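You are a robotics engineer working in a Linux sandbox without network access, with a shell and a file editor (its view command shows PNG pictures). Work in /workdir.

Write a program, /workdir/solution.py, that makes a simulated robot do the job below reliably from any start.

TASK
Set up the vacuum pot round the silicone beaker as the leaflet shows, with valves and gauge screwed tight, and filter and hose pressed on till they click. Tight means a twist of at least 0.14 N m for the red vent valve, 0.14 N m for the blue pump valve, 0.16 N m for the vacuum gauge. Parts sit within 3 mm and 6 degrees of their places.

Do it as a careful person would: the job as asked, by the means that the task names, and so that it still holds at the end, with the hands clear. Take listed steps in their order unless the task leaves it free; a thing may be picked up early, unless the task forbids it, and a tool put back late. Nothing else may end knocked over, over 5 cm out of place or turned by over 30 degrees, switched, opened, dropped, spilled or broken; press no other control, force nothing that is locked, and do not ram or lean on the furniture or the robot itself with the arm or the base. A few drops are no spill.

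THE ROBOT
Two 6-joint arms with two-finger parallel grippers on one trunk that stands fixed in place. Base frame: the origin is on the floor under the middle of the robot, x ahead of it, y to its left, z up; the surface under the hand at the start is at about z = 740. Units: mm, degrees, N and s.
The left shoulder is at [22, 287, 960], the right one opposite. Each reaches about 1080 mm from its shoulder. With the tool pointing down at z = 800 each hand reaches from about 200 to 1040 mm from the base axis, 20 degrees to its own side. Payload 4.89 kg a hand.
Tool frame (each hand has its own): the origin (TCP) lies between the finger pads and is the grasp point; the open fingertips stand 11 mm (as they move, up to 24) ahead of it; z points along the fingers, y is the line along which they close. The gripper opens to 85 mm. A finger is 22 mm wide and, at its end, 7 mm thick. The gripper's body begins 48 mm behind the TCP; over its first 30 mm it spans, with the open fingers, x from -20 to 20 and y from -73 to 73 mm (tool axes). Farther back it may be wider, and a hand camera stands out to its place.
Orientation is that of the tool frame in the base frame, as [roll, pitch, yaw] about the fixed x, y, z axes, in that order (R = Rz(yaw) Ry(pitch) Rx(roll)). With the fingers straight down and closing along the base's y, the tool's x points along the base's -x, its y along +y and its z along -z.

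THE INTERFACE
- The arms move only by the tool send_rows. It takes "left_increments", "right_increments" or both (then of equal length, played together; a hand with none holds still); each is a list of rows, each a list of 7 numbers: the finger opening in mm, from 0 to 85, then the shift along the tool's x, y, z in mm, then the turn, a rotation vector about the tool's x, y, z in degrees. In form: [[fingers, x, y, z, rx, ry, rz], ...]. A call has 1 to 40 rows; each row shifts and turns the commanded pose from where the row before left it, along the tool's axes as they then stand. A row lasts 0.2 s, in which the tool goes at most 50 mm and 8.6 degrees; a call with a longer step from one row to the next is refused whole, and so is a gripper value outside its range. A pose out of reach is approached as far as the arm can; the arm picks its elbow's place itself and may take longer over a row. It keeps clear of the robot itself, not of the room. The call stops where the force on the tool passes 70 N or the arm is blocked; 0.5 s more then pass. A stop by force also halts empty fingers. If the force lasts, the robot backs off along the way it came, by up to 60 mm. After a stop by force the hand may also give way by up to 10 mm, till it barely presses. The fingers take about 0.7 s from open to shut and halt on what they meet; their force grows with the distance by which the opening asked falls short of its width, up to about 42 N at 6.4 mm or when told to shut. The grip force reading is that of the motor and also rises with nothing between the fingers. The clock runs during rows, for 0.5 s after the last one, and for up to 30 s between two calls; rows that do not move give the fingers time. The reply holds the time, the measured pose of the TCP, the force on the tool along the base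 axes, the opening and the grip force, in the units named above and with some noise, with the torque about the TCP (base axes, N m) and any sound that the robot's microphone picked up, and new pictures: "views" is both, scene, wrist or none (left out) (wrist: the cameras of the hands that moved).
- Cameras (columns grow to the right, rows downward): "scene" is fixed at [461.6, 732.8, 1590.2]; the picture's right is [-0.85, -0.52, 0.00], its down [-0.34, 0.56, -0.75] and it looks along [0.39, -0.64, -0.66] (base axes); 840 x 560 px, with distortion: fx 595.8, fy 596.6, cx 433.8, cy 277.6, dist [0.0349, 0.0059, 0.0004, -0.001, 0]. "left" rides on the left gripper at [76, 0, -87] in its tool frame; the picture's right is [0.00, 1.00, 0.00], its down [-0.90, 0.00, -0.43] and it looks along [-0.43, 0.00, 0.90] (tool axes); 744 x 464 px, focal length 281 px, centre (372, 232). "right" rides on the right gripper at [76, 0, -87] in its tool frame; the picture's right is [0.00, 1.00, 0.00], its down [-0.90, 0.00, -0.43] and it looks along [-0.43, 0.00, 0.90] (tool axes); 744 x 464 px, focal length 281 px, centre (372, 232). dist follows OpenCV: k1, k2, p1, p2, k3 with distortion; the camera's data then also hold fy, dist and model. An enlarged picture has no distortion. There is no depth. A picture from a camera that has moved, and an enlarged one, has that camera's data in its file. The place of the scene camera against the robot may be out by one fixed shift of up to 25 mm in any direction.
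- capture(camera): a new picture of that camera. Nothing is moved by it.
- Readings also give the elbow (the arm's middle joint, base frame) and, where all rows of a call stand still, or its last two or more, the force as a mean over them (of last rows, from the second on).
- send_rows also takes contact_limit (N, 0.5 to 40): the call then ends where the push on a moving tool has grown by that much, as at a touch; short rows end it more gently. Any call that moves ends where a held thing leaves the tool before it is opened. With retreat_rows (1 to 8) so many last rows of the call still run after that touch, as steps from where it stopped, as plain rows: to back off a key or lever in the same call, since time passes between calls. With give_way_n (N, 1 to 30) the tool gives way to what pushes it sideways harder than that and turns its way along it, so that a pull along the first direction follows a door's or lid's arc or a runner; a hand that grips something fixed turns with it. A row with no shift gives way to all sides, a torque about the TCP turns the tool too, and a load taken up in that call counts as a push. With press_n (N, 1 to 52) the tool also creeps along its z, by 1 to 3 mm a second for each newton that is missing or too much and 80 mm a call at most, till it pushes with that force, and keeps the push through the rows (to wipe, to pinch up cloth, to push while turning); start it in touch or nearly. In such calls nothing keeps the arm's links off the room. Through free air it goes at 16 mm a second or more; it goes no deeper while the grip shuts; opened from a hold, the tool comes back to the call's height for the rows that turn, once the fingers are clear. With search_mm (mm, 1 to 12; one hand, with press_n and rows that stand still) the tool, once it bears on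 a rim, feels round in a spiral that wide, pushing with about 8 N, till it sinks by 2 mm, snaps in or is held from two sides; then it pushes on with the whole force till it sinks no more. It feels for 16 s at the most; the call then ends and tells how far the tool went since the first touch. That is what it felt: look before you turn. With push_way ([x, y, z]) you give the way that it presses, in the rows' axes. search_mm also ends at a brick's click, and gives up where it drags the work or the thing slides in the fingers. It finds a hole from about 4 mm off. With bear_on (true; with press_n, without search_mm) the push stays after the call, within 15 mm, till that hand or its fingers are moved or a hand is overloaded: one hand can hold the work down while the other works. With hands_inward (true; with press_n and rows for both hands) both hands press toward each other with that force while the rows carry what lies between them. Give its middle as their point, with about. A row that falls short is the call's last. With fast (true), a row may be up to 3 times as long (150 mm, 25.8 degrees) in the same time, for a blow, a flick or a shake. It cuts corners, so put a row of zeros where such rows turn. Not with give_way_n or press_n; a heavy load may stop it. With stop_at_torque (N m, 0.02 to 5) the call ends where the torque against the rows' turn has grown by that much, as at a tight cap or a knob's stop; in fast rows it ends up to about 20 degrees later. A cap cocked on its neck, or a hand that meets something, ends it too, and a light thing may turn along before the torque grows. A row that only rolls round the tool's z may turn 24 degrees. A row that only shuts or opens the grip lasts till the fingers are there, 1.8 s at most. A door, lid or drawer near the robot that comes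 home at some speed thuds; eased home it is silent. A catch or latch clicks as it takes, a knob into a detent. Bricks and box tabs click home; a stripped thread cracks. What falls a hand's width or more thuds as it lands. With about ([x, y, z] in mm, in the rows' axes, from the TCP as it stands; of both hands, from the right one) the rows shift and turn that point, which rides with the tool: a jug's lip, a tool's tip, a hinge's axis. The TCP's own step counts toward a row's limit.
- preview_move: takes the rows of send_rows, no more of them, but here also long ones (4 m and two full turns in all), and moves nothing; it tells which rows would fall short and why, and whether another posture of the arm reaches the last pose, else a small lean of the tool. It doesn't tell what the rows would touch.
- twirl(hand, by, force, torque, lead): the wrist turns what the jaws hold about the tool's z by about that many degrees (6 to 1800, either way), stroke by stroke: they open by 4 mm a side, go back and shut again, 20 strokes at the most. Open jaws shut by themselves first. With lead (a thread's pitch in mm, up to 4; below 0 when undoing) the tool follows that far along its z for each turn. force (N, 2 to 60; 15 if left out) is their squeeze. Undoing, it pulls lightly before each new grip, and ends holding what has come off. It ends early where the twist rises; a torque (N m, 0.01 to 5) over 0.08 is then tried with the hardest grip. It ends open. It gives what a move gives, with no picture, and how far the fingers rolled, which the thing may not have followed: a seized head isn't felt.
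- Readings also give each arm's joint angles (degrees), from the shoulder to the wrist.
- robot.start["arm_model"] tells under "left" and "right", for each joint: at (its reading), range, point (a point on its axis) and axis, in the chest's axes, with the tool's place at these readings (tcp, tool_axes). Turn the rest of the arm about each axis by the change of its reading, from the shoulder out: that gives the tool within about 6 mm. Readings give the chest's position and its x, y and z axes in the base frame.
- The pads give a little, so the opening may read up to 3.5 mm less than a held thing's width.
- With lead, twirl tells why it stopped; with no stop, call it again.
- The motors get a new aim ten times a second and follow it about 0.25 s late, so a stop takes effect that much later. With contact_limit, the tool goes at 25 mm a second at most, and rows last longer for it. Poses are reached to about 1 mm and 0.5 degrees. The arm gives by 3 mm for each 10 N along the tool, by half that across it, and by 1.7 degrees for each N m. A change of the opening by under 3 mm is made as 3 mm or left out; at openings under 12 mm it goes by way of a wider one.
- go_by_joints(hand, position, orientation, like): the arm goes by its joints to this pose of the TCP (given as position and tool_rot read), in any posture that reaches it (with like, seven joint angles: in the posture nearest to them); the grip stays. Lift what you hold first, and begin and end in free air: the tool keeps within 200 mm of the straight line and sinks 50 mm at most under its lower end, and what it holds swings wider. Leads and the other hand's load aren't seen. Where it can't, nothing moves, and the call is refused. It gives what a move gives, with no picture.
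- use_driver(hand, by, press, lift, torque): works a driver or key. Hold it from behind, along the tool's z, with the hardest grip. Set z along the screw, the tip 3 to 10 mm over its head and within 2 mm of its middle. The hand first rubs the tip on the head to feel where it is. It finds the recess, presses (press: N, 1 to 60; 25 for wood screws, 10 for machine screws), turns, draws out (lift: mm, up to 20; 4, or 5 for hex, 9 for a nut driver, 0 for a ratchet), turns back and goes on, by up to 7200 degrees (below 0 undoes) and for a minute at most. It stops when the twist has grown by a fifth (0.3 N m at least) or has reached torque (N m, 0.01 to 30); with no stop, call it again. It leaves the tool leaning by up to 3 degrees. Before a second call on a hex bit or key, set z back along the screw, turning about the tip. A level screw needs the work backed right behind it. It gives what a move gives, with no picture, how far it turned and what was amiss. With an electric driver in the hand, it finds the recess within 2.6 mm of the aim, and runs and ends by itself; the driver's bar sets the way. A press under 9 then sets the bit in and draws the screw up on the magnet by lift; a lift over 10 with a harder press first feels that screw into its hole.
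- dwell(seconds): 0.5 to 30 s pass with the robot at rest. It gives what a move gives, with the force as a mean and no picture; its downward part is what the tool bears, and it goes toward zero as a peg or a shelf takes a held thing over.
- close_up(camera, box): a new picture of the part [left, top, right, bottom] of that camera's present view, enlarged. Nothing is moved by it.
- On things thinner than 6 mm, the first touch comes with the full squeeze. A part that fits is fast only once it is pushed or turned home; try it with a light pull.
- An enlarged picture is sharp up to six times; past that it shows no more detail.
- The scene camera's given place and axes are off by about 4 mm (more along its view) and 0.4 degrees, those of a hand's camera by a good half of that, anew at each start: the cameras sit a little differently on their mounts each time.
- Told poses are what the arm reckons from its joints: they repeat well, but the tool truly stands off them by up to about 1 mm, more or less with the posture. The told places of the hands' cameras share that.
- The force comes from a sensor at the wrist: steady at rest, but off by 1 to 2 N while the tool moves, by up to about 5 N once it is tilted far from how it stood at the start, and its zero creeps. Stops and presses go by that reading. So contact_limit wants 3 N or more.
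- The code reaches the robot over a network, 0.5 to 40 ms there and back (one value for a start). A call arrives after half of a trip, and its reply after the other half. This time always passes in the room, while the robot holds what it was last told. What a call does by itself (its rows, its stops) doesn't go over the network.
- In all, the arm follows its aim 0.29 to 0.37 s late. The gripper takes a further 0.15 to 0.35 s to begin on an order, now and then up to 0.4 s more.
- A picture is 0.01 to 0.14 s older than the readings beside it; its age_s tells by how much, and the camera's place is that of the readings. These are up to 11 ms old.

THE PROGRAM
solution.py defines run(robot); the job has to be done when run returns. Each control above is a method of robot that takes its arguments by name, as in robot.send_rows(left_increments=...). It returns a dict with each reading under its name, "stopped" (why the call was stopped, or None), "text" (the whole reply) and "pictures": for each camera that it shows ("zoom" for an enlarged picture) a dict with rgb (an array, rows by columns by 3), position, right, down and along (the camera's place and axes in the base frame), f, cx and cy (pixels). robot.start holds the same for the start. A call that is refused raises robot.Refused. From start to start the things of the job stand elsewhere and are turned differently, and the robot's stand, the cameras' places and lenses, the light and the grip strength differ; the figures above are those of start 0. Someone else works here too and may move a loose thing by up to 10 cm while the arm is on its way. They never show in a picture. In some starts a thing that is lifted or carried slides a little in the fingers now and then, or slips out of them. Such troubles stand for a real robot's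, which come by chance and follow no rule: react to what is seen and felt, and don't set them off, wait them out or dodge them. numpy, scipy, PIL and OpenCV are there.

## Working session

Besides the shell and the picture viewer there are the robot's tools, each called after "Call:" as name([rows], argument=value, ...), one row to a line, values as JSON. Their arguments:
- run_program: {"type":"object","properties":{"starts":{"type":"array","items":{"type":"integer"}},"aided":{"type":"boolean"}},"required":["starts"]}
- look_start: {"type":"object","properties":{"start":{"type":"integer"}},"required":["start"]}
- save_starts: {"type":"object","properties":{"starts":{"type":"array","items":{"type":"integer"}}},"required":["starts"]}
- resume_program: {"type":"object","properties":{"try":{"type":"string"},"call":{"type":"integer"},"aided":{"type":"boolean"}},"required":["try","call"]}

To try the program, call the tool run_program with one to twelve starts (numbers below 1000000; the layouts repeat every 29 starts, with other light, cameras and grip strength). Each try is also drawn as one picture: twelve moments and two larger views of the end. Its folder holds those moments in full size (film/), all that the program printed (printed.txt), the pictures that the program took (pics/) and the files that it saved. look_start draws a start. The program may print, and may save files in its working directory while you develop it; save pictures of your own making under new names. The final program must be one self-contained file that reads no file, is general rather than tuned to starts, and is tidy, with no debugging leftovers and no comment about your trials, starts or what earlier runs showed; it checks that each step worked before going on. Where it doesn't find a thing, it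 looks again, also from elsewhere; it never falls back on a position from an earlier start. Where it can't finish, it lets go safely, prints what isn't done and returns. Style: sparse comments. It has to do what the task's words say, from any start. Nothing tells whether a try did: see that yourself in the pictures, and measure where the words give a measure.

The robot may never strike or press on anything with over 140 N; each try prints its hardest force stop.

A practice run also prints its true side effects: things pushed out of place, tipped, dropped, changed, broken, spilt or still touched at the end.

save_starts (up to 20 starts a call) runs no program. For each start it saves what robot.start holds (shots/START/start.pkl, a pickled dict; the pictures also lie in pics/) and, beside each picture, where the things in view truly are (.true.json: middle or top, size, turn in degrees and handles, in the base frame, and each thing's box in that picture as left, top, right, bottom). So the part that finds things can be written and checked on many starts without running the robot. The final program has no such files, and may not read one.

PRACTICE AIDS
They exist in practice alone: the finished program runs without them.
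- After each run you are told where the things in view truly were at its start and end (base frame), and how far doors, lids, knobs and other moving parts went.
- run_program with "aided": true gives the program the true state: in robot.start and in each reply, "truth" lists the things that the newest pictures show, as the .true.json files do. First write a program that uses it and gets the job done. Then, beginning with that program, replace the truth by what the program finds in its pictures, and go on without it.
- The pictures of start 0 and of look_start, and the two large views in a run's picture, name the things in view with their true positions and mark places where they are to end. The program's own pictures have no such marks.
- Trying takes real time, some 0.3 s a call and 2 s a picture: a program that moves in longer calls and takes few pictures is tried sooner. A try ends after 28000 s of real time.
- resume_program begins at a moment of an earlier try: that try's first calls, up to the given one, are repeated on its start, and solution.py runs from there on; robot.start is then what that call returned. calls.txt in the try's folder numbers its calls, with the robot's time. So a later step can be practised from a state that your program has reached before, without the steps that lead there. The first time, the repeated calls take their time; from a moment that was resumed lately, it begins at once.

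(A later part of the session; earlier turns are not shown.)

```bash
cd /workdir; cat src/g_plan.py
```

```text
# ---------------------------------------------------------------- planning

STANDOFF, SHORT_STANDOFF, LONG_STANDOFF, LIFT = 50.0, 30.0, 110.0, 30.0
SWING = 8
HOSE_REACH, HOSE_TAUT = 460.0, 600.0


@dataclass
class Hold:
    """Where along a part's axis the pads go, how low their tips reach, and the part's width there."""
    at: float
    floor: float
    width: float
    opening: float
    squeeze: float = 0.0

    def from_above(self, lean):
        return pinch(leaning(0, lean), self.at * Z, self.floor, self.width)


VALVE_STANDING, VALVE_LYING = Hold(27, 17, 26.8, 42), Hold(26, 2.5, 26.8, 42)
STANDING_HOLDS = {
    "beaker": Hold(70, 52, 55, 72, 50), "gasket": Hold(11, 4, 18, 36), "lid": Hold(27, 18.5, 31.4, 50),
    "red valve": VALVE_STANDING, "blue valve": VALVE_STANDING, "gauge": Hold(29, 21, 46.6, 62),
    "filter": Hold(12, 4, 18.7, 34), "coupler": Hold(20, 8, 18.7, 34)}
LYING_HOLDS = {
    "beaker": Hold(64, 12, 54, 72, 49), "red valve": VALVE_LYING, "blue valve": VALVE_LYING, "gauge": Hold(29, 5, 46.6, 62),
    "filter": Hold(13, 2.5, 18.7, 32), "coupler": Hold(10.3, 2.5, 18.7, 32)}
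# How far along its axis a lying part may be taken from the best place, where room is short.
SLIDES = {"beaker": (12, -20, -40), "red valve": (-9, 9), "blue valve": (-9, 9), "filter": (8, 15), "coupler": (-4, -7)}


@dataclass
class Grasp:
    tool: np.ndarray
    hold: Hold
    cost: float


@dataclass
class Plan:
    cost: float
    arm: Arm = None
    grasp: Grasp = None
    goal: np.ndarray = None
    final: bool = True
    second: "Plan" = None  # for the other hand, which takes the part over at the goal


def pinch(R, point, floor, width):
    """The tool's pose with the pads' middle through point and their lowest corner at the height floor."""
    depth = (point[2] - floor - 11 * abs(R[2, 0])) / -R[2, 2]
    return pose(R, point + (depth - fingertip(width)) * R[:, 2])


def grasps_of(name, T):
    return grasps_along(name, T) if stands(T) or name not in TILTS else grasps_across(name, T)


def grasps_along(name, T):
    """Grasps that come from the part's top."""
    hold, directions = STANDING_HOLDS[name], range(0, 360, 180 if name == "coupler" else 15)
    for towards, lean, offset in product(directions, (0, 15, 30), (88, -88) if name == "gasket" else (0,)):
        point = hold.at * Z + offset * heading(towards + 90)
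        tool = T @ pinch(leaning(towards, lean), point, hold.floor, hold.width)
        yield Grasp(tool, hold, lean / 25)
        if name == "beaker":  # for one that stands against the pot's wall
            yield Grasp(shifted(tool, 6 * (Z + T[:3, :3] @ heading(towards))), replace(hold, opening=hold.width + 9), lean / 25 + 2)


def grasps_across(name, T):
    """Grasps from above for a part that lies or leans."""
    across, size, spheres = LYING_HOLDS[name], height_of(name), spheres_of(name, T)
    foot, axis, ground = T[:3, 3], T[:3, 2], T[2, 3] - foot_height(name, T[:3, :3])
    lengthways, rolls = Hold(size / 2, across.floor, size, size + 16), (0, -10, 10, -20, 20, -30, 30)[:3 if name in LYING else 7]
    for side, lean, high in product((0, 180, 90, -90), (0, 15, 30, 45), (True, False)):
        hold, towards = lengthways if side % 180 else across, azimuth(axis) + side
        if (lean or high) and (hold is across or name in LYING and not propped(T)):
            point = foot + hold.at * axis - 18 * (1 / np.cos(np.radians(lean)) - 1) * heading(towards) * (name in LYING)
            tool = pinch(leaning(towards, lean, high), point, max(ground + hold.floor, point[2] - 16), hold.width)
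            cost = (hold is lengthways) + (45 - lean) / 90
            yield Grasp(tool, hold, cost)
            if "valve" in name:  # with the fingertips above the hose
                yield Grasp(shifted(tool, 6.5 * Z), hold, cost + 1.5)
            for slide, roll in product((0, *SLIDES.get(name, ())) if hold is across else (0,), rolls):
                slid = about(foot, roll * axis) @ shifted(tool, slide * axis + abs(roll) / 4 * (name in LYING) * Z)
                taper = 0.08 * slide * (name == "beaker")
                if (box_distance(apply(np.linalg.inv(slid), spheres[:, :3]), *hand_boxes(hold.width)[3]) - spheres[:, 3]).min() > 4:
                    narrow = Hold(hold.at + slide, hold.floor, hold.width + taper, hold.width + 7, hold.squeeze + taper)
                    yield Grasp(slid, narrow, cost + 1.5 + abs(slide) / 6 + abs(roll) / 20)


def second_grasps(giver, opening, highest=24, roll=0):
    """Grasps on the top of a coupler that the giver holds by its foot, all in the coupler's frame."""
    hold = STANDING_HOLDS["coupler"]
    for towards, lean in product((0, 180), (0, 12, -12, 24, -24)):
        for floor in np.arange(17, highest - abs(lean) / 8, 1.5):
            tool = pinch(leaning(towards + roll, lean), 29 * Z, floor, hold.width)
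            if all(hands_gap((giver, hold.width), (backed(tool, back), hold.opening)) > 0.5
                   and hands_gap((backed(giver, back), opening), (tool, hold.width)) > 0.5 for back in (0, 15, 40)):
                yield Grasp(tool, hold, (floor - 17) / 3 + abs(lean) / 16 + towards / 200)
                break


class Planner:
    def __init__(self, scene, arms):
        self.scene, self.arms = scene, arms
        self.failed, self.tried = [], []

    def other(self, arm):
        return self.arms[1 - self.arms.index(arm)]

    def room(self, arm, without=()):
        other = self.other(arm)
        return Room(self.scene.table, np.vstack([self.scene.spheres(without), other.spheres(other.parking)]))

    def effort(self, arm, tools, room, opening, lift, standoff=STANDOFF):
        """The cost of working at each of these poses; inf where the arm can't."""
        needed = tools, backed(tools, standoff / 2), backed(tools, standoff), shifted(tools, lift * Z)
        cost = sum(map(arm.strain, needed)) / 4
        for T in needed:
            left = np.isfinite(cost)
            if left.any():
                gap = arm.clearance(T[left], room, opening, tips_to_table=20)
                cost[left] += np.where(gap > 1.0, 2 / gap.clip(1.0, 25), np.inf)
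        return cost

    def clutter_cost(self, grasp):
        """How much hose or other low things lie under the fingers or between them."""
        local = apply(np.linalg.inv(grasp.tool), self.scene.low)
        local = local[np.linalg.norm(local, axis=1) < 150]
        gaps = np.minimum(hand_distance(local, grasp.hold.opening), hand_distance(local, grasp.hold.width))
        return min(15.0, 0.7 * ramp(-gaps, -4, 2).sum())

    def picks(self, name, T):
        """Ways to take the part from this pose, the best first."""
        grasps, found = list(grasps_of(name, T)), []
        for arm in self.arms:
            room = self.room(arm, [name])
            for opening in {grasp.hold.opening for grasp in grasps}:
                group = [grasp for grasp in grasps if grasp.hold.opening == opening]
                tools = np.array([grasp.tool for grasp in group])
                for grasp, tool, cost in zip(group, tools, self.effort(arm, tools, room, opening, 0 if tumbled(name, T) else 70)):
                    if np.isfinite(cost) and arm.clearance(tool[None], room, grasp.hold.width, tips_to_table=20)[0] > 0:
                        tried = sum(length((tool - other)[:3] * [40, 40, 40, 1]) < 25 for other in self.failed)
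                        found.append(Plan(cost + grasp.cost + 3 * tried + self.clutter_cost(grasp), arm, grasp))
        return sorted(found, key=lambda plan: plan.cost)

    def ranked(self, arm, name, start, T, opening, goals, costs, bound=np.inf, lowest_camera=-5):
        """Costs and goals within reach, the best first, for a part that is at T when the tool is at start."""
        tools = goals @ np.linalg.inv(T) @ start
        costs = costs + np.linalg.norm(turn_vector(tools[:, :3, :3] @ start[:3, :3].T), axis=1) / 360
        camera_height = tools[:, 2, :3] @ CAMERA_PLACE
        left = np.flatnonzero((costs < bound) & (tools[:, 2, 2] < 0.1) & (camera_height > lowest_camera))
        if not len(left):
            return []
        costs = costs[left] + self.effort(arm, tools[left], self.room(arm, [name]), opening, hover_of(name))
        return [(cost, goals[i]) for cost, i in sorted(zip(costs, left)) if cost < bound]

    def goal_for(self, arm, name, start, T, *choices):
        for cost, goal in self.ranked(arm, name, start, T, *choices):
            if name != "coupler" or self.leads_hose(arm, start, T, shifted(goal, hover_of(name) * Z)):
                return cost, goal
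        return np.inf, None

    def leads_hose(self, arm, start, T, goal):
        """Whether the coupler can go from T to the goal without a loop in the hose."""
        swing, in_hand = wrap(azimuth(goal[:3, 0]) - azimuth(T[:3, 0])), np.linalg.inv(start) @ T
        start, end, room = shifted(start, LIFT * Z), goal @ np.linalg.inv(in_hand), self.room(arm, ["coupler"])
        rolls = arm.solve(between(start, end, 15, 5))[0][:, 5]
        if abs(swing) > 170 or abs(self.scene.winding(T) + swing) > 125 or abs(np.diff(rolls)).max(initial=0) > 90:
            return False
        return arm.route(start, end, self.hose_detours(arm, start, end)[:12], room, 20, spheres_of("coupler", in_hand), False) is not None

    def hose_detours(self, arm, start, goal):
        """Stops for the coupler that don't pull on the hose and that draw it out from under the pot's handle."""
        scene, rising = self.scene, goal[2, 3] >= start[2, 3]
        turns = between(*((start, goal) if rising else (goal, start)), 15, 5)[:, :3, :3]
        low, high = sorted((start[:3, 3], goal[:3, 3]), key=lambda point: point[2])
        root, pot = scene.hose_root(), scene.poses["pot"][:3, 3]
        bottom, top = np.maximum([low[2], high[2]], scene.table + 60)
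        places = np.vstack([low] + [low + distance * heading(np.arange(0, 360, 30)) for distance in (60, 120, 180, 240)])
        places[:, 2] = top
        ways = np.linalg.norm(places[:, None] - [low, high, root], axis=2)
        costs = (ways[:, 0] + ways[:, 1]) / 150 + (ways[:, 2] - max(length(low - root), length(high - root), HOSE_REACH)).clip(0) / 10
        beside = scene.hose[np.linalg.norm((scene.hose - pot)[:, :2], axis=1) < 130] - pot
        if len(beside) and bottom < scene.table + 100:
            costs += 2 * ramp((pot - places) @ heading(azimuth(beside.mean(0))), -190, -100)
        found = []
        for first, last, height in [*product((0, 0.5), (0.5, 1), [bottom]), (0, 0, top), (0.5, 0.5, top), (1, 1, top)]:
            shares = np.int32(np.linspace(first, last, 5) * (len(turns) - 1))
            climbs = pose(turns[shares], places[:, None] - np.linspace(top - height, 0, 5)[:, None] * Z)
            strains = arm.strain(climbs.reshape(-1, 4, 4)).reshape(-1, 5).mean(1)
            found += zip(costs + strains + 0.3 * (height == top), climbs[:, [0, -1] if rising else [-1, 0]])
        direct = [[]] if length((high - low)[:2]) < 60 or bottom > scene.table + 100 else []
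        return direct + [list(stops) for cost, stops in sorted(found, key=lambda way: way[0]) if np.isfinite(cost)]

    def move(self, name, T, picks, goals, costs, bound=np.inf):
        """The best way to bring the part from T to one of the goals."""
        chosen = Plan(bound)
        for pick in picks:
            cost, goal = self.goal_for(pick.arm, name, pick.grasp.tool, T, pick.grasp.hold.opening, goals, costs + pick.cost, chosen.cost)
            if cost < chosen.cost:
                chosen = replace(pick, cost=cost, goal=goal)
        return chosen

    def meetings(self, T):
        """Poses in the air beside the pot for a coupler that is at T, and what speaks against each."""
        scene, hinge = self.scene, heading(azimuth(T[:3, 2]) + 90)
        lid, root = scene.poses["lid"][:3, 3], scene.hose_root()
        rises = angle_between(T[:3, 2], Z) - np.arange(0, 91, 18)
        far, way, up, yaw, rise = np.array(list(product((190, 260), range(0, 360, 24), (40, 110), range(-160, 161, 20), rises))).T
        points = lid + far[:, None] * heading(way) + up[:, None] * Z
        winding = abs(scene.winding(T) + yaw + wrap(azimuth(root - T[:3, 3]) - azimuth(root - points)))
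        pull = (np.linalg.norm(points - root, axis=1) + 0.9 * winding - HOSE_REACH - 40).clip(0)
        costs = winding / 120 + abs(yaw) / 240 + pull / 20 + (np.linalg.norm(points - T[:3, 3], axis=1) + far) / 600
        poses = pose(turn(np.outer(yaw, Z)) @ turn(-np.outer(rise, hinge)) @ T[:3, :3], points)
        fine = (winding < 125) & ((points - lid) @ unit((scene.seat("coupler") - lid) * [1, 1, 0]) > 0)  # on the blue valve's side
        return poses[fine], costs[fine]

    def can_meet(self, arm, tool, other_tool):
        """Whether the arm can come to the tool's pose while the other one stands at its own."""
        room = self.room(arm, ["coupler"])
        room.spheres = np.vstack([room.spheres, self.other(arm).spheres(other_tool)[:-4]])
        return arm.clearance(np.array([tool, backed(tool, LONG_STANDOFF)]), room, 40).min() > 15

    def hand_over(self, T, picks, bound):
        """The best way to carry the coupler by its foot with one hand and to put it on with the other."""
        (meetings, costs), (seats, seat_costs) = self.meetings(T), self.seats("coupler")
        ways, chosen = [], Plan(bound)
        for pick in islice((pick for pick in picks if pick.grasp.tool[:3, 2] @ T[:3, 2] > -0.3 and pick.grasp.hold.width < 25), 16):
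            giver, taker, first = pick.arm, self.other(pick.arm), np.linalg.inv(T) @ pick.grasp.tool
            for grasp in second_grasps(first, pick.grasp.hold.opening):
                total = costs + 2 + pick.cost + grasp.cost + (pick.grasp.tool[2, 0] < -0.1)
                onward = (seat_costs + taker.strain(shifted(seats @ grasp.tool, hover_of("coupler") * Z))).min()
                for arm, tools in ((giver, meetings @ first), (taker, meetings @ grasp.tool)):
                    total += arm.strain(tools) + arm.strain(backed(tools, LONG_STANDOFF)) + 0.5 * arm.side * tools[:, 1, 2] + 0.5
                ways += [(total[i] + onward, total[i], pick, grasp, meetings[i]) for i in np.argsort(total)[:12]]
        for least, cost, pick, grasp, M in sorted(ways, key=lambda way: way[0])[:150]:
            giver, taker, tools = pick.arm, self.other(pick.arm), (M @ np.linalg.inv(T) @ pick.grasp.tool, M @ grasp.tool)
            if least > chosen.cost - 1:
                break
            if self.can_meet(giver, *tools) and self.can_meet(taker, *tools[::-1]) and self.leads_hose(giver, pick.grasp.tool, T, M):
                cost, seat = self.goal_for(taker, "coupler", tools[1], M, grasp.hold.opening, seats, seat_costs + cost, chosen.cost)
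                if cost < chosen.cost:
                    chosen = replace(pick, cost=cost, goal=M, second=Plan(cost, taker, grasp, seat))
        return chosen

    def side_looks(self, arm, name, T):
        """Poses from which the arm's camera sees a part in the other hand about along the line on which the pads close."""
        holder, ways = self.other(arm), list(product(range(0, 360, 15), ((65, True), (85, True), (40, False), (60, False))))
        turns = np.array([leaning(towards, *lean) for towards, lean in ways])
        sights = np.array([leaning(towards, 65)[:, 2] for towards, _ in ways])
        tools = pose(turns, middle_of(name, T) - 230 * sights - turns @ CAMERA_PLACE)
        aslant = np.degrees(np.arccos(abs(sights @ holder.pose[:3, 1])))
        room = Room(self.scene.table, np.vstack([self.scene.spheres(), holder.spheres(holder.aim), placed(HOSE_END, T)]))
        costs = arm.strain(tools) + aslant / 12 + np.linalg.norm(tools[:, :3, 3] - arm.aim[:3, 3], axis=1) / 200
        clear = (i for i in np.argsort(costs) if aslant[i] < 62 and arm.clearance(tools[i, None], room, 85)[0] > 15)
        return tools[list(islice(clear, 4))]

    def tug(self, arm):
        """The end of a clear straight line on which the held coupler draws the hose taut; None if there is none."""
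        span, room = arm.aim[:3, 3] - self.scene.hose_root(), self.room(arm)
        for slope, aside in product((0.3, 0.8), (0, -20, 20, -40, 40)):
            way = unit(heading(azimuth(span) + aside) + slope * Z)
            end = shifted(arm.aim, (np.sqrt((span @ way) ** 2 + HOSE_TAUT ** 2 - span @ span) - span @ way) * way)
            if arm.route(arm.aim, end, [[]], room, arm.width, arm.load, False) is not None:
                return end
        return None

    def seats(self, name):
        """The poses in which the part may go on, and what speaks against each."""
        yaws = np.arange(0.0, 360, 15)
        costs = 0 * yaws
        if name == "lid":
            handles = azimuth(self.scene.poses["pot"][:3, 0]) + np.array([0, 180])
            wanted = azimuth(self.scene.first_places.get("coupler", self.scene.hose_root()[:2]) - self.scene.seat(name)[:2])
            yaws = handles[np.argsort(abs(wrap(handles - wanted)))[:1]]
            costs = np.zeros(1)
        elif name == "coupler":
            yaws = yaws[abs(wrap(yaws - 90)) > 20] + azimuth(self.scene.poses["lid"][:3, 1])
            span = self.scene.hose_root() - self.scene.seat(name)
            astray = abs(wrap(yaws - azimuth(span)))
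            costs = 0.7 * (yaws != yaws[0]) + astray / 90 + (length(span) + 0.9 * astray - HOSE_REACH - 40).clip(0) / 20
        return upright(self.scene.seat(name), yaws), costs

    def free_spots(self, name, T):
        """Bare places on the table among the things, each with room round it, for a part that is at T."""
        scene = self.scene
        spheres = scene.spheres([name])
        points = np.float32([at[:2, 3] for at in scene.poses.values()] + list(scene.first_places.values()))
        cells = np.zeros(GRID.shape[:2], np.uint8)
        cv2.fillConvexPoly(cells, cv2.convexHull(np.int32((points - GRID[0, 0, :2]) / CELL)[:, ::-1].copy()), 1)
        own = distances_from(scene.first_places[name]) < 10 if name in scene.first_places else False
        free = 1 - cv2.morphologyEx(np.uint8(scene.busy), cv2.MORPH_OPEN, disc(2))
        for x, y, _, radius in spheres:
            cv2.circle(free, (round((y - GRID[0, 0, 1]) / CELL), round((x - GRID[0, 0, 0]) / CELL)), round(radius / CELL), 0, -1)
        spare = CELL * cv2.distanceTransform(free, cv2.DIST_L2, 5) * (cv2.erode(cells, disc(24)) | own)
        spare += 8 * own - max(radius_of(name), height_of(name) / 2)
        reach = np.min([distances_from(arm.base) for arm in self.arms], 0)
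        away = distances_from(T[:3, 3])
        if name == "coupler":
            spare *= distances_from(scene.hose_root()) < HOSE_REACH
        values = 400 + spare.clip(0, 50) - 0.2 * (reach - 700).clip(0) - (0.3 if name == "coupler" else 0.1) * away
        return peaks(values * (spare > 8), scene.table, 0, 8, apart=80)

    @staticmethod
    def put_downs(name, T, spot):
        """Poses at a spot on the table for a part that rests as in T; one that has tumbled is raised or laid down."""
        tilt, hinge = angle_between(T[:3, 2], Z), heading(azimuth(T[:3, 2]) + 90)
        rises = [tilt - new for new in (0, *TILTS.get(name, ()))] if tumbled(name, T) else [0]
        return [laid(name, turn(yaw * Z) @ turn(-rise * hinge) @ T[:3, :3], spot, height_of(name) / 2)
                for rise in rises for yaw in range(0, 360, 45)]

    def bring(self, name):
        """A plan that brings the part to its seat or, failing that, to a better place on the table."""
        T, seats, detour = self.scene.poses[name], self.seats(name), 20.0 if name == "coupler" else 4.0
        picks = self.picks(name, T)
        chosen = Plan(np.inf) if tumbled(name, T) else self.move(name, T, picks, *seats)
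        if name == "coupler" and not stands(T):
            chosen.cost += 15 * self.scene.tangled  # a caught hose only comes free when the pads are off the collar
            if chosen.cost > 5:
                chosen = min(chosen, self.hand_over(T, picks, chosen.cost), key=lambda plan: plan.cost)
        for spot in self.free_spots(name, T) if chosen.cost > detour + 2 else ():
            for goal in self.put_downs(name, T, spot):
                first = self.move(name, T, picks, goal[None], np.array([detour]), chosen.cost)
                if first.arm and distance_between(name, T, goal) > 25:
                    # The hose turns the coupler part of the way back.
                    back = 0.35 * (name == "coupler") * wrap(azimuth(T[:3, 0]) - azimuth(goal[:3, 0]))
                    left, bound = about(middle_of(name, goal), back * Z) @ goal, min(3 * detour, chosen.cost - first.cost)
                    onward = (3 * detour + angle_between(left[:3, 2], Z) / 20 if tumbled(name, left)
                              else self.move(name, left, self.picks(name, left), *seats, bound).cost)
                    if first.cost + abs(back) / 40 + onward < chosen.cost - 0.01:
                        chosen = replace(first, cost=first.cost + abs(back) / 40 + onward, final=False)
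            if chosen.cost < detour + 4:
                break
        if not chosen.arm:
            self.scene.doubt = T[:2, 3]
            raise Trouble(f"no way to take the {name}")
        return chosen

    def ways_back(self, arm, name, T, origin, opening):
        """Where the part that is held at T can be put down, the best first."""
        spots = self.free_spots(name, origin)
        goals = [origin] + [goal for spot in spots for goal in self.put_downs(name, origin, spot)]
        costs = 4.0 * (np.arange(len(goals)) > 0)
        if name == "coupler":
            goals += [goal for spot in spots for goal in self.put_downs(name, T, spot + 8 * Z)]
            swings = np.array([wrap(azimuth(goal[:3, 0]) - azimuth(T[:3, 0])) for goal in goals])
            costs = np.r_[costs, [5] * (len(goals) - len(costs))] + abs(self.scene.winding(T) + swings) / 20
        return [goal for _, goal in self.ranked(arm, name, arm.pose, T, opening, np.array(goals), costs)[:12]] + [origin]

    def stroke(self, name, tool_at, opening, counts):
        """The arm and its best run of clear poses clockwise round the part, as from the part's foot."""
        runs, round_axis = [], upright(0 * Z, np.arange(0.0, -720, -SWING))
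        for arm, lean in product(self.arms, (0, 12, 25)):
            tools = round_axis @ tool_at(lean)
            cost = self.effort(arm, shifted(tools, self.scene.poses[name][:3, 3]), self.room(arm, [name]), opening, 10, SHORT_STANDOFF)
            cost += 0.3 * arm.parked + lean / 8 + self.tried.count((name, arm, lean))
            for count in counts:
                means = np.convolve(cost, np.ones(count), "valid") / count
                first = means.argmin()
                runs.append((means[first] + counts[0] / count, arm, lean, tools[first:first + count]))
        cost, arm, lean, tools = min(runs, key=lambda run: run[0])
        self.tried.append((name, arm, lean))
        if not np.isfinite(cost):
            raise Trouble(f"no way to get at the {name}")
        return arm, tools


def hover_of(name):
    return 125.0 if name == "beaker" else 70.0
```

```bash
cd /workdir; cat src/e_search.py src/f_scene.py
```

```text
# ---------------------------------------------------------------- finding things

CELL = 2.0
GRID = np.stack(np.meshgrid(np.arange(430, 1170, CELL), np.arange(-400, 620, CELL), 0.0, indexing="ij"), -1)[:, :, 0]
CLEAR, SURE, LIKELY = 0.55, 0.45, 0.33
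MARKS = {"gasket": "red", "red valve": "red", "blue valve": "blue", "filter": "red", "coupler": "blue"}


def disc(radius):
    return cv2.getStructuringElement(cv2.MORPH_ELLIPSE, (2 * round(radius / CELL) + 1,) * 2)


def distances_from(point):
    return np.linalg.norm(GRID[..., :2] - point[:2], axis=2)


def points_of(cells, height):
    return GRID[::2, ::2][cells[::2, ::2]] + height * Z


def mean_within(values, radius):
    return cv2.filter2D(np.float32(values), -1, np.float32(disc(radius) / disc(radius).sum()))


def from_above(view, height, mask=None):
    """The picture laid on the level plane at that height, and where the mask leaves it free."""
    pixels = np.float32(view.project(GRID + height * Z)).clip(-10, 1e4)
    free = cv2.remap(1 - (view.hand_mask() if mask is None else mask), pixels[..., 0], pixels[..., 1], cv2.INTER_NEAREST)
    scale = CELL * view.focal / max(view.eye[2] - height, 50)
    return view.colours(pixels, max(0.5, 0.4 * scale)), cv2.erode(free, disc(4)) > 0


def top_view(view, height, things):
    """Where the level at that height shows, past hand and things, and where it is bare wood."""
    mask = view.hand_mask()
    for solids, T in things:
        for solid in solids:
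            cv2.fillConvexPoly(mask, cv2.convexHull(np.int32(view.project(apply(T, solid.hull_points())).clip(-2e4, 2e4))), 1)
    rgb, seen = from_above(view, height, mask)
    wood, light = seen & (painted("wood", rgb, view.tint) > 0.5), rgb.sum(2)
    wood &= mean_within(np.where(wood, painted("brown", rgb, view.tint), seen), 6) < 0.5
    return seen, wood & (light > 0.2 * np.median(light[wood]) if wood.any() else False)


def edge_field(rgb, seen):
    """Edges as complex numbers of size up to 1, at twice the angle of their normal from the first axis."""
    log = np.log(rgb + 15)
    doubled = ((cv2.Sobel(log, -1, 0, 1) + 1j * cv2.Sobel(log, -1, 1, 0)) ** 2).sum(2)
    return doubled * seen / (abs(doubled) + 0.25)


def ring_map(view, radius, height):
    """How well a level circle round each cell follows the picture's edges."""
    rgb, seen = from_above(view, height)
    doubled = edge_field(rgb, seen)
    steps = np.arange(-round(radius / CELL) - 4, round(radius / CELL) + 5)
    offset = steps[:, None] + 1j * steps
    band = np.exp(-0.5 * (abs(offset) - radius / CELL) ** 2)
    band /= band.sum()
    kernel = band * np.exp(2j * np.angle(offset))

    def spread(values, weights):
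        return cv2.filter2D(np.float32(values), -1, np.float32(weights), borderType=cv2.BORDER_CONSTANT)

    return (spread(doubled.real, kernel.real) + spread(doubled.imag, kernel.imag)) / spread(seen, band).clip(0.7)


def paint_map(view, paint, height):
    rgb, seen = from_above(view, height)
    return painted(paint, rgb, view.tint) * seen


def peaks(values, height, least, count, apart=20):
    values, found = values.copy(), []
    while len(found) < count and values.max() > least:
        point = GRID[np.unravel_index(values.argmax(), values.shape)]
        values[distances_from(point) < apart] = 0
        found.append(point + height * Z)
    return found


def patches(view, paint, radius, height, allowed):
    paint = paint_map(view, paint, height)
    return peaks((mean_within(paint, 0.85 * radius) - mean_within(paint, 2.2 * radius)) * allowed, height, 0.35, 14)


def guesses_of(view, name, level, allowed):
    """Groups of poses, one for each place where the part may rest on that level."""
    if name in LYING:
        yield from lying_guesses(view, name, level, allowed)
    yield from standing_guesses(view, name, level, allowed)


def lying_guesses(view, name, level, allowed):
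    body = next(solid for solid in SHAPES[name] if solid.paint == MARKS[name])
    for point in patches(view, body.paint, body.rb, level + radius_of(name), allowed):
        yield [laid(name, turn(towards * Z) @ turn(90 * Y) @ turn(roll * Z), point - radius_of(name) * Z, (body.a + body.b)[2] / 2)
               for towards in range(0, 360, 15) for roll in ((90, -90) if name == "coupler" else (0,))]


def standing_guesses(view, name, level, allowed):
    widest = max(SHAPES[name], key=lambda solid: solid.rb)
    values = ring_map(view, (widest.rb + (widest.bore or widest.rb)) / 2, level + widest.b[2]) * allowed
    if name in MARKS:
        values *= cv2.dilate(mean_within(paint_map(view, MARKS[name], level + widest.b[2]), 4), disc(min(widest.rb + 16, 100)))
    if name == "beaker":
        values *= ramp(mean_within(paint_map(view, "pale", level + widest.b[2]), 22), 0.15, 0.5)
    yaws = {"pot": range(0, 180, 4), "lid": range(0, 360, 4), "coupler": range(0, 360, 20)}.get(name, [0])
    for point in peaks(values, level + widest.b[2], 0.25 if name in LYING else 0.4, 4):
        yield [upright(point - widest.b[2] * Z, yaw) for yaw in yaws]


def new_edges(view, things):
    """The picture's edge field as two channels, without the hand's edges and those of the things."""
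    mask = view.hand_mask()
    for solids, T in things:
        for u, v in view.project(outline(view, solids, T)[0]):
            cv2.circle(mask, (round(u), round(v)), 1, 1, -1)
    field = edge_field(cv2.GaussianBlur(view.rgb, (0, 0), 0.6), 1 - mask)
    return cv2.GaussianBlur(np.float32(np.dstack([field.real, field.imag])), (0, 0), 1.2)


def shares(view, points):
    """Weights by which edges that crowd together in the picture count once."""
    places = view.project(points) * view.depth(points)[:, None] / view.focal
    return 1 / np.exp(-((places[:, None] - places) ** 2).sum(2) / 18).sum(1)


def edge_match(view, field, solids, T, shifts):
    """How well the outline follows the edge field, for each shift from T."""
    points, normals, _ = outline(view, solids, T, hand=False)
    if not len(points):
        return np.zeros(len(shifts))
    run = np.cumsum(shares(view, points))
    chosen = np.searchsorted(run, run[-1] * np.arange(0.5, 48) / 48)
    x, y, z = np.float32(view.axes @ shifts.T)[..., None] + np.float32(view.axes @ (points[chosen] - view.eye).T)[:, None]
    u, v = (float(view.focal) * each / z + float(centre) for each, centre in zip((x, y), view.centre))
    return np.tensordot(cv2.remap(field, u, v, cv2.INTER_LINEAR), np.float32(heading(2 * azimuth(normals[chosen, ::-1]))[:, :2]))


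def tumbled_guesses(views, name, spots, things):
    """Poses at any tilt with the lowest point as high as one of the spots; those that follow the edges best come first."""
    fields, found = [new_edges(view, things) for view in views], []
    solids, centre = [solid for solid in SHAPES[name] if not solid.a[:2].any()], spots.mean(0)
    step, most = (7, 78) if radius_of(name) > 80 else (12, 100 if name == "beaker" else 181)
    for tilt in range(0, most, step):
        for towards in np.linspace(0, 360, 1 + int(360 * np.sin(np.radians(tilt)) / step), endpoint=False):
            T = laid(name, turn(tilt * heading(towards + 90)), centre, height_of(name) / 2)
            match = sum(edge_match(view, field, solids, T, spots - centre) for view, field in zip(views, fields))
            for _ in range(4):
                spot = spots[match.argmax()]
                found.append(Fit(shifted(T, spot - centre), match.max()))
                match[np.linalg.norm(spots - spot, axis=1) < 30] = -np.inf
    return [fit.pose for fit in sorted(found, key=lambda fit: -fit.score)]


def fit_resting(views, name, T, others=(), shift=4.0, rise=0.5):
    """Fits a part with the freedom that its way of resting leaves it."""
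    if tumbled(name, T):
        return fit_freely(views, name, T, others, shift)
    if stands(T):
        spread, frame = [shift, shift, rise, 0, 0, {"pot": 3, "lid": 3, "coupler": 10}.get(name, 0)], np.eye(3)
    else:
        spread = [shift, shift, rise, 12 * (name == "coupler"), 5 if propped(T) else 1, 8]
        frame = turn(azimuth(T[:3, 2]) * Z)
    fit = fit_solids(views, SHAPES[name], T, spread, frame, others, middle_of(name, T))
    return Fit(fit.pose, fit.score * true_colours(views[0], fit.pose, others)) if name == "coupler" else fit


def true_colours(view, T, others):
    """From 0 to 1, how well the coupler shows blue on its collar and nowhere else."""
    ring = heading(np.arange(0, 360, 20))
    points = np.vstack([9.3 * ring + height * Z for height in (3, 8, 13, 19, 25, 31)] + [5 * ring + 35.3 * Z, 7.5 * ring])
    normals = np.vstack([ring] * 6 + [0 * ring + Z, 0 * ring - Z])
    facing = (unit(apply(np.linalg.inv(T), view.eye) - points) * normals).sum(1) > 0.4
    seen = points[facing & view.sees(apply(T, points), others)]
    if not len(seen):
        return 1.0
    blue = painted("blue", view.colours(view.project(apply(T, seen))[None])[0], view.tint)
    return ramp(np.where(seen[:, 2] < 16, blue, 1 - blue).mean(), 0.3, 0.8)


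def fit_coupler(view, fit, others):
    """Improves on a poor fit of the coupler, which its hose may prop up at any tilt."""
    def fit_body(T, play):
        frame, spread = T[:3, [2, 0, 1]], [play, play, play, 0, 4 * play, 4 * play]
        body = fit_solids([view], COUPLER_BODY, T, spread, frame, others, apply(T, 8 * Z))
        shown = shares(view, outline(view, COUPLER_BODY, body.pose, others)[0]).sum()  # seen end on, it proves little
        return Fit(on_level(apply(body.pose, 8 * Z), body.pose[:3, :3]), (body.score * true_colours(view, body.pose, others) - 0.25) * shown)

    def on_level(collar, R):
        sight, lowest = collar - view.eye, 8 * R[2, 2] - min((solid.hull_points() @ R[2]).min() for solid in COUPLER_BODY)
        return pose(R, view.eye + sight * (level + lowest - view.eye[2]) / sight[2] - 8 * R[:, 2])

    if not 0.25 < fit.score < CLEAR:
        return fit
    level, fits = fit.pose[2, 3] - foot_height("coupler", fit.pose[:3, :3]), []
    for tilt in (35, 55, 72, 108, 125, 150, 175):
        guesses = [on_level(apply(fit.pose, 8 * Z), turn(towards * Z) @ turn(tilt * Y)) for towards in range(0, 360, 20)]
        guesses.sort(key=lambda T: -rough_score(view, COUPLER_BODY, T) * true_colours(view, T, others))
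        fits += [fit_body(T, 3) for T in guesses[:4]]
    for count, play in ((8, 3), (4, 1.5)):
        fits = [best([each, fit_body(each.pose, play)]) for each in sorted(fits, key=lambda each: -each.score)[:count]]
    T = best(fits).pose
    tilted = fit_resting([view], "coupler", clearest_barb(view, barb_ways(T, level), T), others, shift=2)
    return tilted if tilted.score > max(SURE, fit.score + 0.04) else fit


def barb_ways(T, level):
    """The poses about its axis that the coupler can have on that level."""
    poses = T @ upright(0 * Z, np.arange(0.0, 360, 6))
    return [T for T in poses if (apply(T, BARB.b)[2] > level + 3 and T[2, 0] < 0.8 if propped(T) else abs(T[2, 0]) < 0.4)]


def fit_freely(views, name, T, others, shift=4.0):
    swing = np.degrees(shift / radius_of(name))
    spread = [shift, shift, shift, swing, swing, swing * (name == "lid")]
    return fit_solids(views, SHAPES[name], T, spread, T[:3, :3], others, middle_of(name, T))


def fit_tumbled(views, name, T, others):
    """Fits for a part at any tilt and standing; standing is favoured if it does about as well."""
    if name == "lid":
        T = max(T @ upright(0 * Z, np.arange(0, 360, 4)), key=lambda at: sum(rough_score(view, SHAPES[name], at) for view in views))
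    fit = fit_freely(views, name, fit_freely(views, name, T, others).pose, others, shift=2)
    top = apply(fit.pose, height_of(name) * Z)
    level = fit_resting(views, name, upright(top - height_of(name) * Z, azimuth(fit.pose[:3, 0])), others, rise=2)
    return [Fit(at, even_score(views, name, at, others) + 0.01 * stands(at)) for at in (fit.pose, level.pose)]


def even_score(views, name, T, others):
    total, weight = 0.0, 0.0
    for view in views:
        points, normals, paints = outline(view, SHAPES[name], T, others)
        if len(points):
            strengths = edge_strengths(view, points, normals, paints, max(0.3, 0.6 * view.depth(T[:3, 3]) / view.focal))
            total, weight = total + shares(view, points) @ strengths[:, 19:22].max(1), weight + shares(view, points).sum()
    return total / max(weight, 30)


def rough_score(view, solids, T):
    points, normals, paints = outline(view, solids, T)
    return edge_strengths(view, points, normals, paints, 1.2)[:, 19:22].max(1).mean() if len(points) > 30 else 0


def best_guess(view, name, guesses, others=()):
    def fitted(T):
        fit = fit_resting([view], name, T, others)
        shown = view.sees(spheres_of(name, fit.pose)[:, :3], others if name in LYING else ()).mean()
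        return Fit(fit.pose, fit.score * min(1, shown / (0.7 if radius_of(name) > 80 else 1)))

    fit = best(map(fitted, sorted(guesses, key=lambda T: rough_score(view, SHAPES[name], T))[-3:]))
    return fit_coupler(view, fit, others) if name == "coupler" else fit


def clearest_barb(view, poses, expected):
    """The one of the coupler's poses at which its barb shows best; the hose doesn't pass for it."""
    def evidence(T):
        points, normals, paints = outline(view, [BARB], T, [(COUPLER_BODY, T)])
        if not len(points):
            return 0.0
        inside = view.project(points) - 1.5 * normals * view.focal / view.depth(points)[:, None]
        hose = painted("deep blue", view.colours(inside[None])[0], view.tint)
        return (edge_strengths(view, points, normals, paints, 0.4)[:, 18:23].max(1) * (1 - hose) - 0.4).sum()

    return max(poses, key=lambda T: evidence(T) + 1.5 * T[:3, 0] @ expected[:3, 0])


def barb_is_bare(view, T):
    """Whether the hose is missing from the barb's end, as it is when it runs through the coupler's body."""
    points = apply(T, BARB.b + np.array(list(product((2, 4, 6), (-3, 0, 3), (-3, 0, 3)))))
    seen = view.sees(points, [(COUPLER_BODY, T)])
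    return seen.mean() > 0.5 and painted("blue", view.colours(view.project(points)[None])[0], view.tint)[seen].mean() < 0.15


def brass_share(view, point):
    points = point + np.array(list(product((-2.5, 2.5), repeat=3)))
    return painted("brass", view.colours(view.project(points)[None])[0], view.tint).mean()


def table_height(camera, view):
    """From the size in which the gasket shows; None if it doesn't."""
    found = [(ring_map(view, 96, height) + ring_map(view, 80, height), height) for height in range(780, 1000, 12)]
    values, height = max(found, key=lambda each: each[0].max())
    for point in peaks(values, height - 9, 0.5, 1):
        fit = fit_resting([camera.look(points_round("gasket", upright(point), 15))], "gasket", upright(point), rise=15)
        if fit.score > LIKELY:
            return fit.pose[2, 3]
    return None


def large_and_small(busy):
    """Splits a map of what isn't bare table into its large and its small things."""
    busy = cv2.morphologyEx(np.uint8(busy), cv2.MORPH_OPEN, disc(2))
    large, medium = (cv2.morphologyEx(cv2.morphologyEx(busy, cv2.MORPH_CLOSE, disc(gaps)), cv2.MORPH_OPEN, disc(size))
                     for gaps, size in ((6, 36), (14, 26)))
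    large |= medium & cv2.dilate(large, disc(80))
    return large, busy > cv2.dilate(large, disc(8))


def walls_round(large, table, behind):
    """Spheres along the outlines of the large things that lie behind a given x."""
    tall = [NO_SPHERES]
    for setback, heights in ((24, (20, 60, 110)), (60, (160, 205, 250))):
        inner = cv2.erode(large, disc(setback))
        for contour in cv2.findContours(inner, cv2.RETR_LIST, cv2.CHAIN_APPROX_NONE)[0]:
            points = GRID[contour[::12, 0, 1], contour[::12, 0, 0]]
            tall += [[[x, y, table + height, 26]] for x, y, _ in points if x > behind for height in heights]
    return np.vstack(tall)


# ---------------------------------------------------------------- what is known of the table

class Scene:
    def __init__(self):
        self.table = None
        self.poses, self.scores = {}, {}
        self.built, self.first_places, self.last_places = [], {}, {}
        self.stack_lost, self.tangled, self.doubt = False, False, None
        self.busy, self.blue, self.large = np.zeros((3, *GRID.shape[:2]), bool)
        self.tall, self.low, self.hose = NO_SPHERES, None, None

    def things(self, without=(), least=0.0):
        return [(SHAPES[name], T) for name, T in self.poses.items() if name not in without and self.scores[name] >= least]

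    def spheres(self, without=()):
        found = [self.tall] + [spheres_of(name, T) for name, T in self.poses.items() if name not in without]
        if "coupler" in self.built and "coupler" not in without:
            found.append(placed(HOSE_END, self.poses["coupler"]))
        return np.vstack(found)

    def loose(self):
        return [name for name in self.poses if name not in (*self.built, "pot")]

    def sure_of(self, name):
        return self.scores.get(name, 0) >= SURE

    def seat(self, name):
        support, place = SEATS[name]
        return apply(self.poses[support], place)

    def levels(self, name):
        """The heights at which the part may rest: the table's and, once it has been moved, the lid's and its seat's."""
        yield self.table
        if name in self.last_places and name in SEATS and SEATS[name][0] in ("pot", *self.built):
            if "lid" in self.built:
                yield self.poses["lid"][2, 3] + SHAPES["lid"][0].b[2]
            yield self.seat(name)[2]

    def note(self, name, fit):
        """Takes a part's new pose; what is built on it goes along."""
        for rider in self.built:
            if SEATS[rider][0] == name:
                self.note(rider, Fit(fit.pose @ np.linalg.inv(self.poses[name]) @ self.poses[rider], self.scores[rider]))
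        self.poses[name], self.scores[name] = fit.pose, fit.score

    def forget(self, name):
        self.last_places[name] = self.poses.pop(name)[:2, 3]
        del self.scores[name]

    def search(self, camera, view, name, level, others):
        """The best fit among the places in the view where the part may rest, each looked at closely."""
        allowed, filled = np.ones(GRID.shape[:2], bool), []
        if level == self.table:
            for solids, T in others:
                filled.append(([replace(solid, bore=solid.bore * (solid.bore > 75 > solid.b[2]), opaque=True) for solid in solids], T))
                if min(radius_of(name), max(solid.rb for solid in solids)) > 80:
                    allowed &= distances_from(T[:3, 3]) > 100
        elif level in self.levels(name):
            allowed &= distances_from(self.poses["pot"][:3, 3]) < radius_of("pot")
        if level == self.table and radius_of(name) < 50:
            seen, wood = top_view(view, level, [])
            allowed &= (mean_within(wood, 50) > 0.3 * mean_within(seen, 50)) & (self.large == 0)
        found = best([])
        for guesses in guesses_of(view, name, level, allowed):
            centre = np.mean([middle_of(name, T) for T in guesses], 0)
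            if radius_of(name) > 80 or view.sees(np.array([[*centre[:2], level + 9]]), filled, hand=False)[0]:
                around = np.vstack([points_round(name, T, 8) for T in guesses])
                close = camera.look(around)
                fit = best_guess(close, name, guesses, others)
                if name in PUSH_FITS and level > self.table and length(fit.pose[:3, 3] - self.seat(name)) < 12:
                    fit.score *= 1 - 0.8 * brass_share(close, self.seat(name) + 8 * Z)  # the nipple would be hidden
                if level == self.table or radius_of(name) > 80 or self.has_room(name, fit.pose):
                    found = best([found, fit])
                if found.score >= CLEAR:
                    break
        return found

    def has_room(self, name, T):
        spheres = self.spheres([name])
        return (np.linalg.norm(spheres[:, :3] - middle_of(name, T), axis=1) - spheres[:, 3]).min() > 1.5

    def find(self, camera, view, names):
        """Searches the view for those of the parts that haven't shown clearly yet."""
        for name in names:
            if self.scores.get(name, 0) < CLEAR:
                fit = best([])
                for level in self.levels(name):
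                    if fit.score < CLEAR:
                        fit = best([fit, self.search(camera, view, name, level, self.things([name], 0.4))])
                if fit.score > max(LIKELY, self.scores.get(name, 0)):
                    self.note(name, fit)

    def resting_places(self, views, name, place, reach):
        """Fits for a part that has fallen near the place and may lean on something, the best first."""
        others, (_, *upper) = self.things([name]), self.levels(name)
        heights = np.arange(self.table + 8 if radius_of(name) > 80 else min(upper), max(upper) + 9, 8) if upper else []
        spots = np.vstack([points_of((distances_from(place) < reach) & (self.large == 0), self.table),
                           *(points_of(distances_from(self.poses["pot"][:3, 3]) < 110, height) for height in heights)])
        guesses = tumbled_guesses(views, name, spots[::1 + len(spots) // 32000], others)
        standing = KDTree(np.vstack([spheres_of(each, self.poses[each])[:, :3] for each in ("pot", *self.built)]))
        possible = (T for T in guesses if (standing.query(spheres_of(name, T)[:, :3])[0] < 5).mean() < 0.03)
        return self.fit_fallen(views, name, islice(possible, 16))

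    def fit_fallen(self, views, name, guesses):
        fits = [fit for T in guesses for fit in fit_tumbled(views, name, T, self.things([name]))]
        above = [fit for fit in fits if fit.pose[2, 3] - foot_height(name, fit.pose[:3, :3]) > self.table - 6]
        return sorted(above, key=lambda fit: -fit.score)

    def note_clutter(self, views, reach=np.inf):
        """Maps what lies on the table besides the parts, each place from the nearest view."""
        nearest = np.full(GRID.shape[:2], reach)
        for view in views:
            seen, wood = top_view(view, self.table, self.things())
            distance = np.where(seen, distances_from(view.eye), np.inf)
            self.busy = np.where(distance < nearest, ~wood, self.busy)
            self.blue = np.where(distance < nearest, paint_map(view, "blue", self.table) > 0.5, self.blue)
            nearest = np.minimum(distance, nearest)
        for name, T in self.poses.items():
            self.busy &= distances_from(middle_of(name, T)) > radius_of(name)
        self.large, low = large_and_small(self.busy)
        self.tall = walls_round(self.large, self.table, self.poses["pot"][0, 3])
        wide = cv2.morphologyEx(np.uint8(low), cv2.MORPH_OPEN, disc(10)) > 0
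        self.low = np.vstack([points_of(low, self.table + 8), points_of(wide, self.table + 19)])
        self.hose = points_of(low & self.blue, self.table + 8)

    def note_hose_by_coupler(self, view):
        """Maps more finely where the hose passes the coupler."""
        T = self.poses["coupler"]
        self.tangled = barb_is_bare(view, T)
        points = GRID[distances_from(middle_of("coupler", T)) < 30] + (self.table + 8) * Z
        wider = [replace(solid, a=solid.a - 2 * Z, ra=solid.ra + 2, rb=solid.rb + 2) for solid in COUPLER_BODY]
        hose = painted("deep blue", view.colours(view.project(points)[None])[0], view.tint) > 0.5
        beyond = np.linalg.norm((self.low - middle_of("coupler", T))[:, :2], axis=1) > 30
        self.low = np.vstack([self.low[beyond], points[hose & view.sees(points, [(wider, T)])]])

    def hose_root(self):
        """About where the hose leaves the pump."""
        points = np.vstack([self.hose, self.poses["pot"][:3, 3] + 250 * X])
        return points[points[:, 0] > points[:, 0].max() - 20].mean(0)

    def winding(self, T):
        """How far the barb of a coupler at T is turned from the way to the pump; the hose tells the sense of a half turn."""
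        direct, offsets = azimuth(self.hose_root() - T[:3, 3]), self.hose - T[:3, 3]
        angle, near = wrap(azimuth(T[:3, 0]) - direct), offsets[np.linalg.norm(offsets, axis=1) < 130]
        if abs(angle) > 140 and angle * (near @ heading(direct + 90)).sum() < 0:
            return angle - np.copysign(360, angle)
        return angle

    def measure_table(self, views):
        """Sets the table's height by how the large parts show from several places."""
        fits = [fit_resting(views, name, self.poses[name], self.things([name]), rise=4)
                for name in ("pot", "gasket", "lid", "beaker") if name in self.poses]
        self.raise_table(np.median([fit.pose[2, 3] for fit in fits]) - self.table)

    def raise_table(self, rise):
        self.table += rise
        for name, T in self.poses.items():
            if not self.built or name not in ("pot", *self.built):
                self.poses[name] = shifted(T, rise * Z)
```

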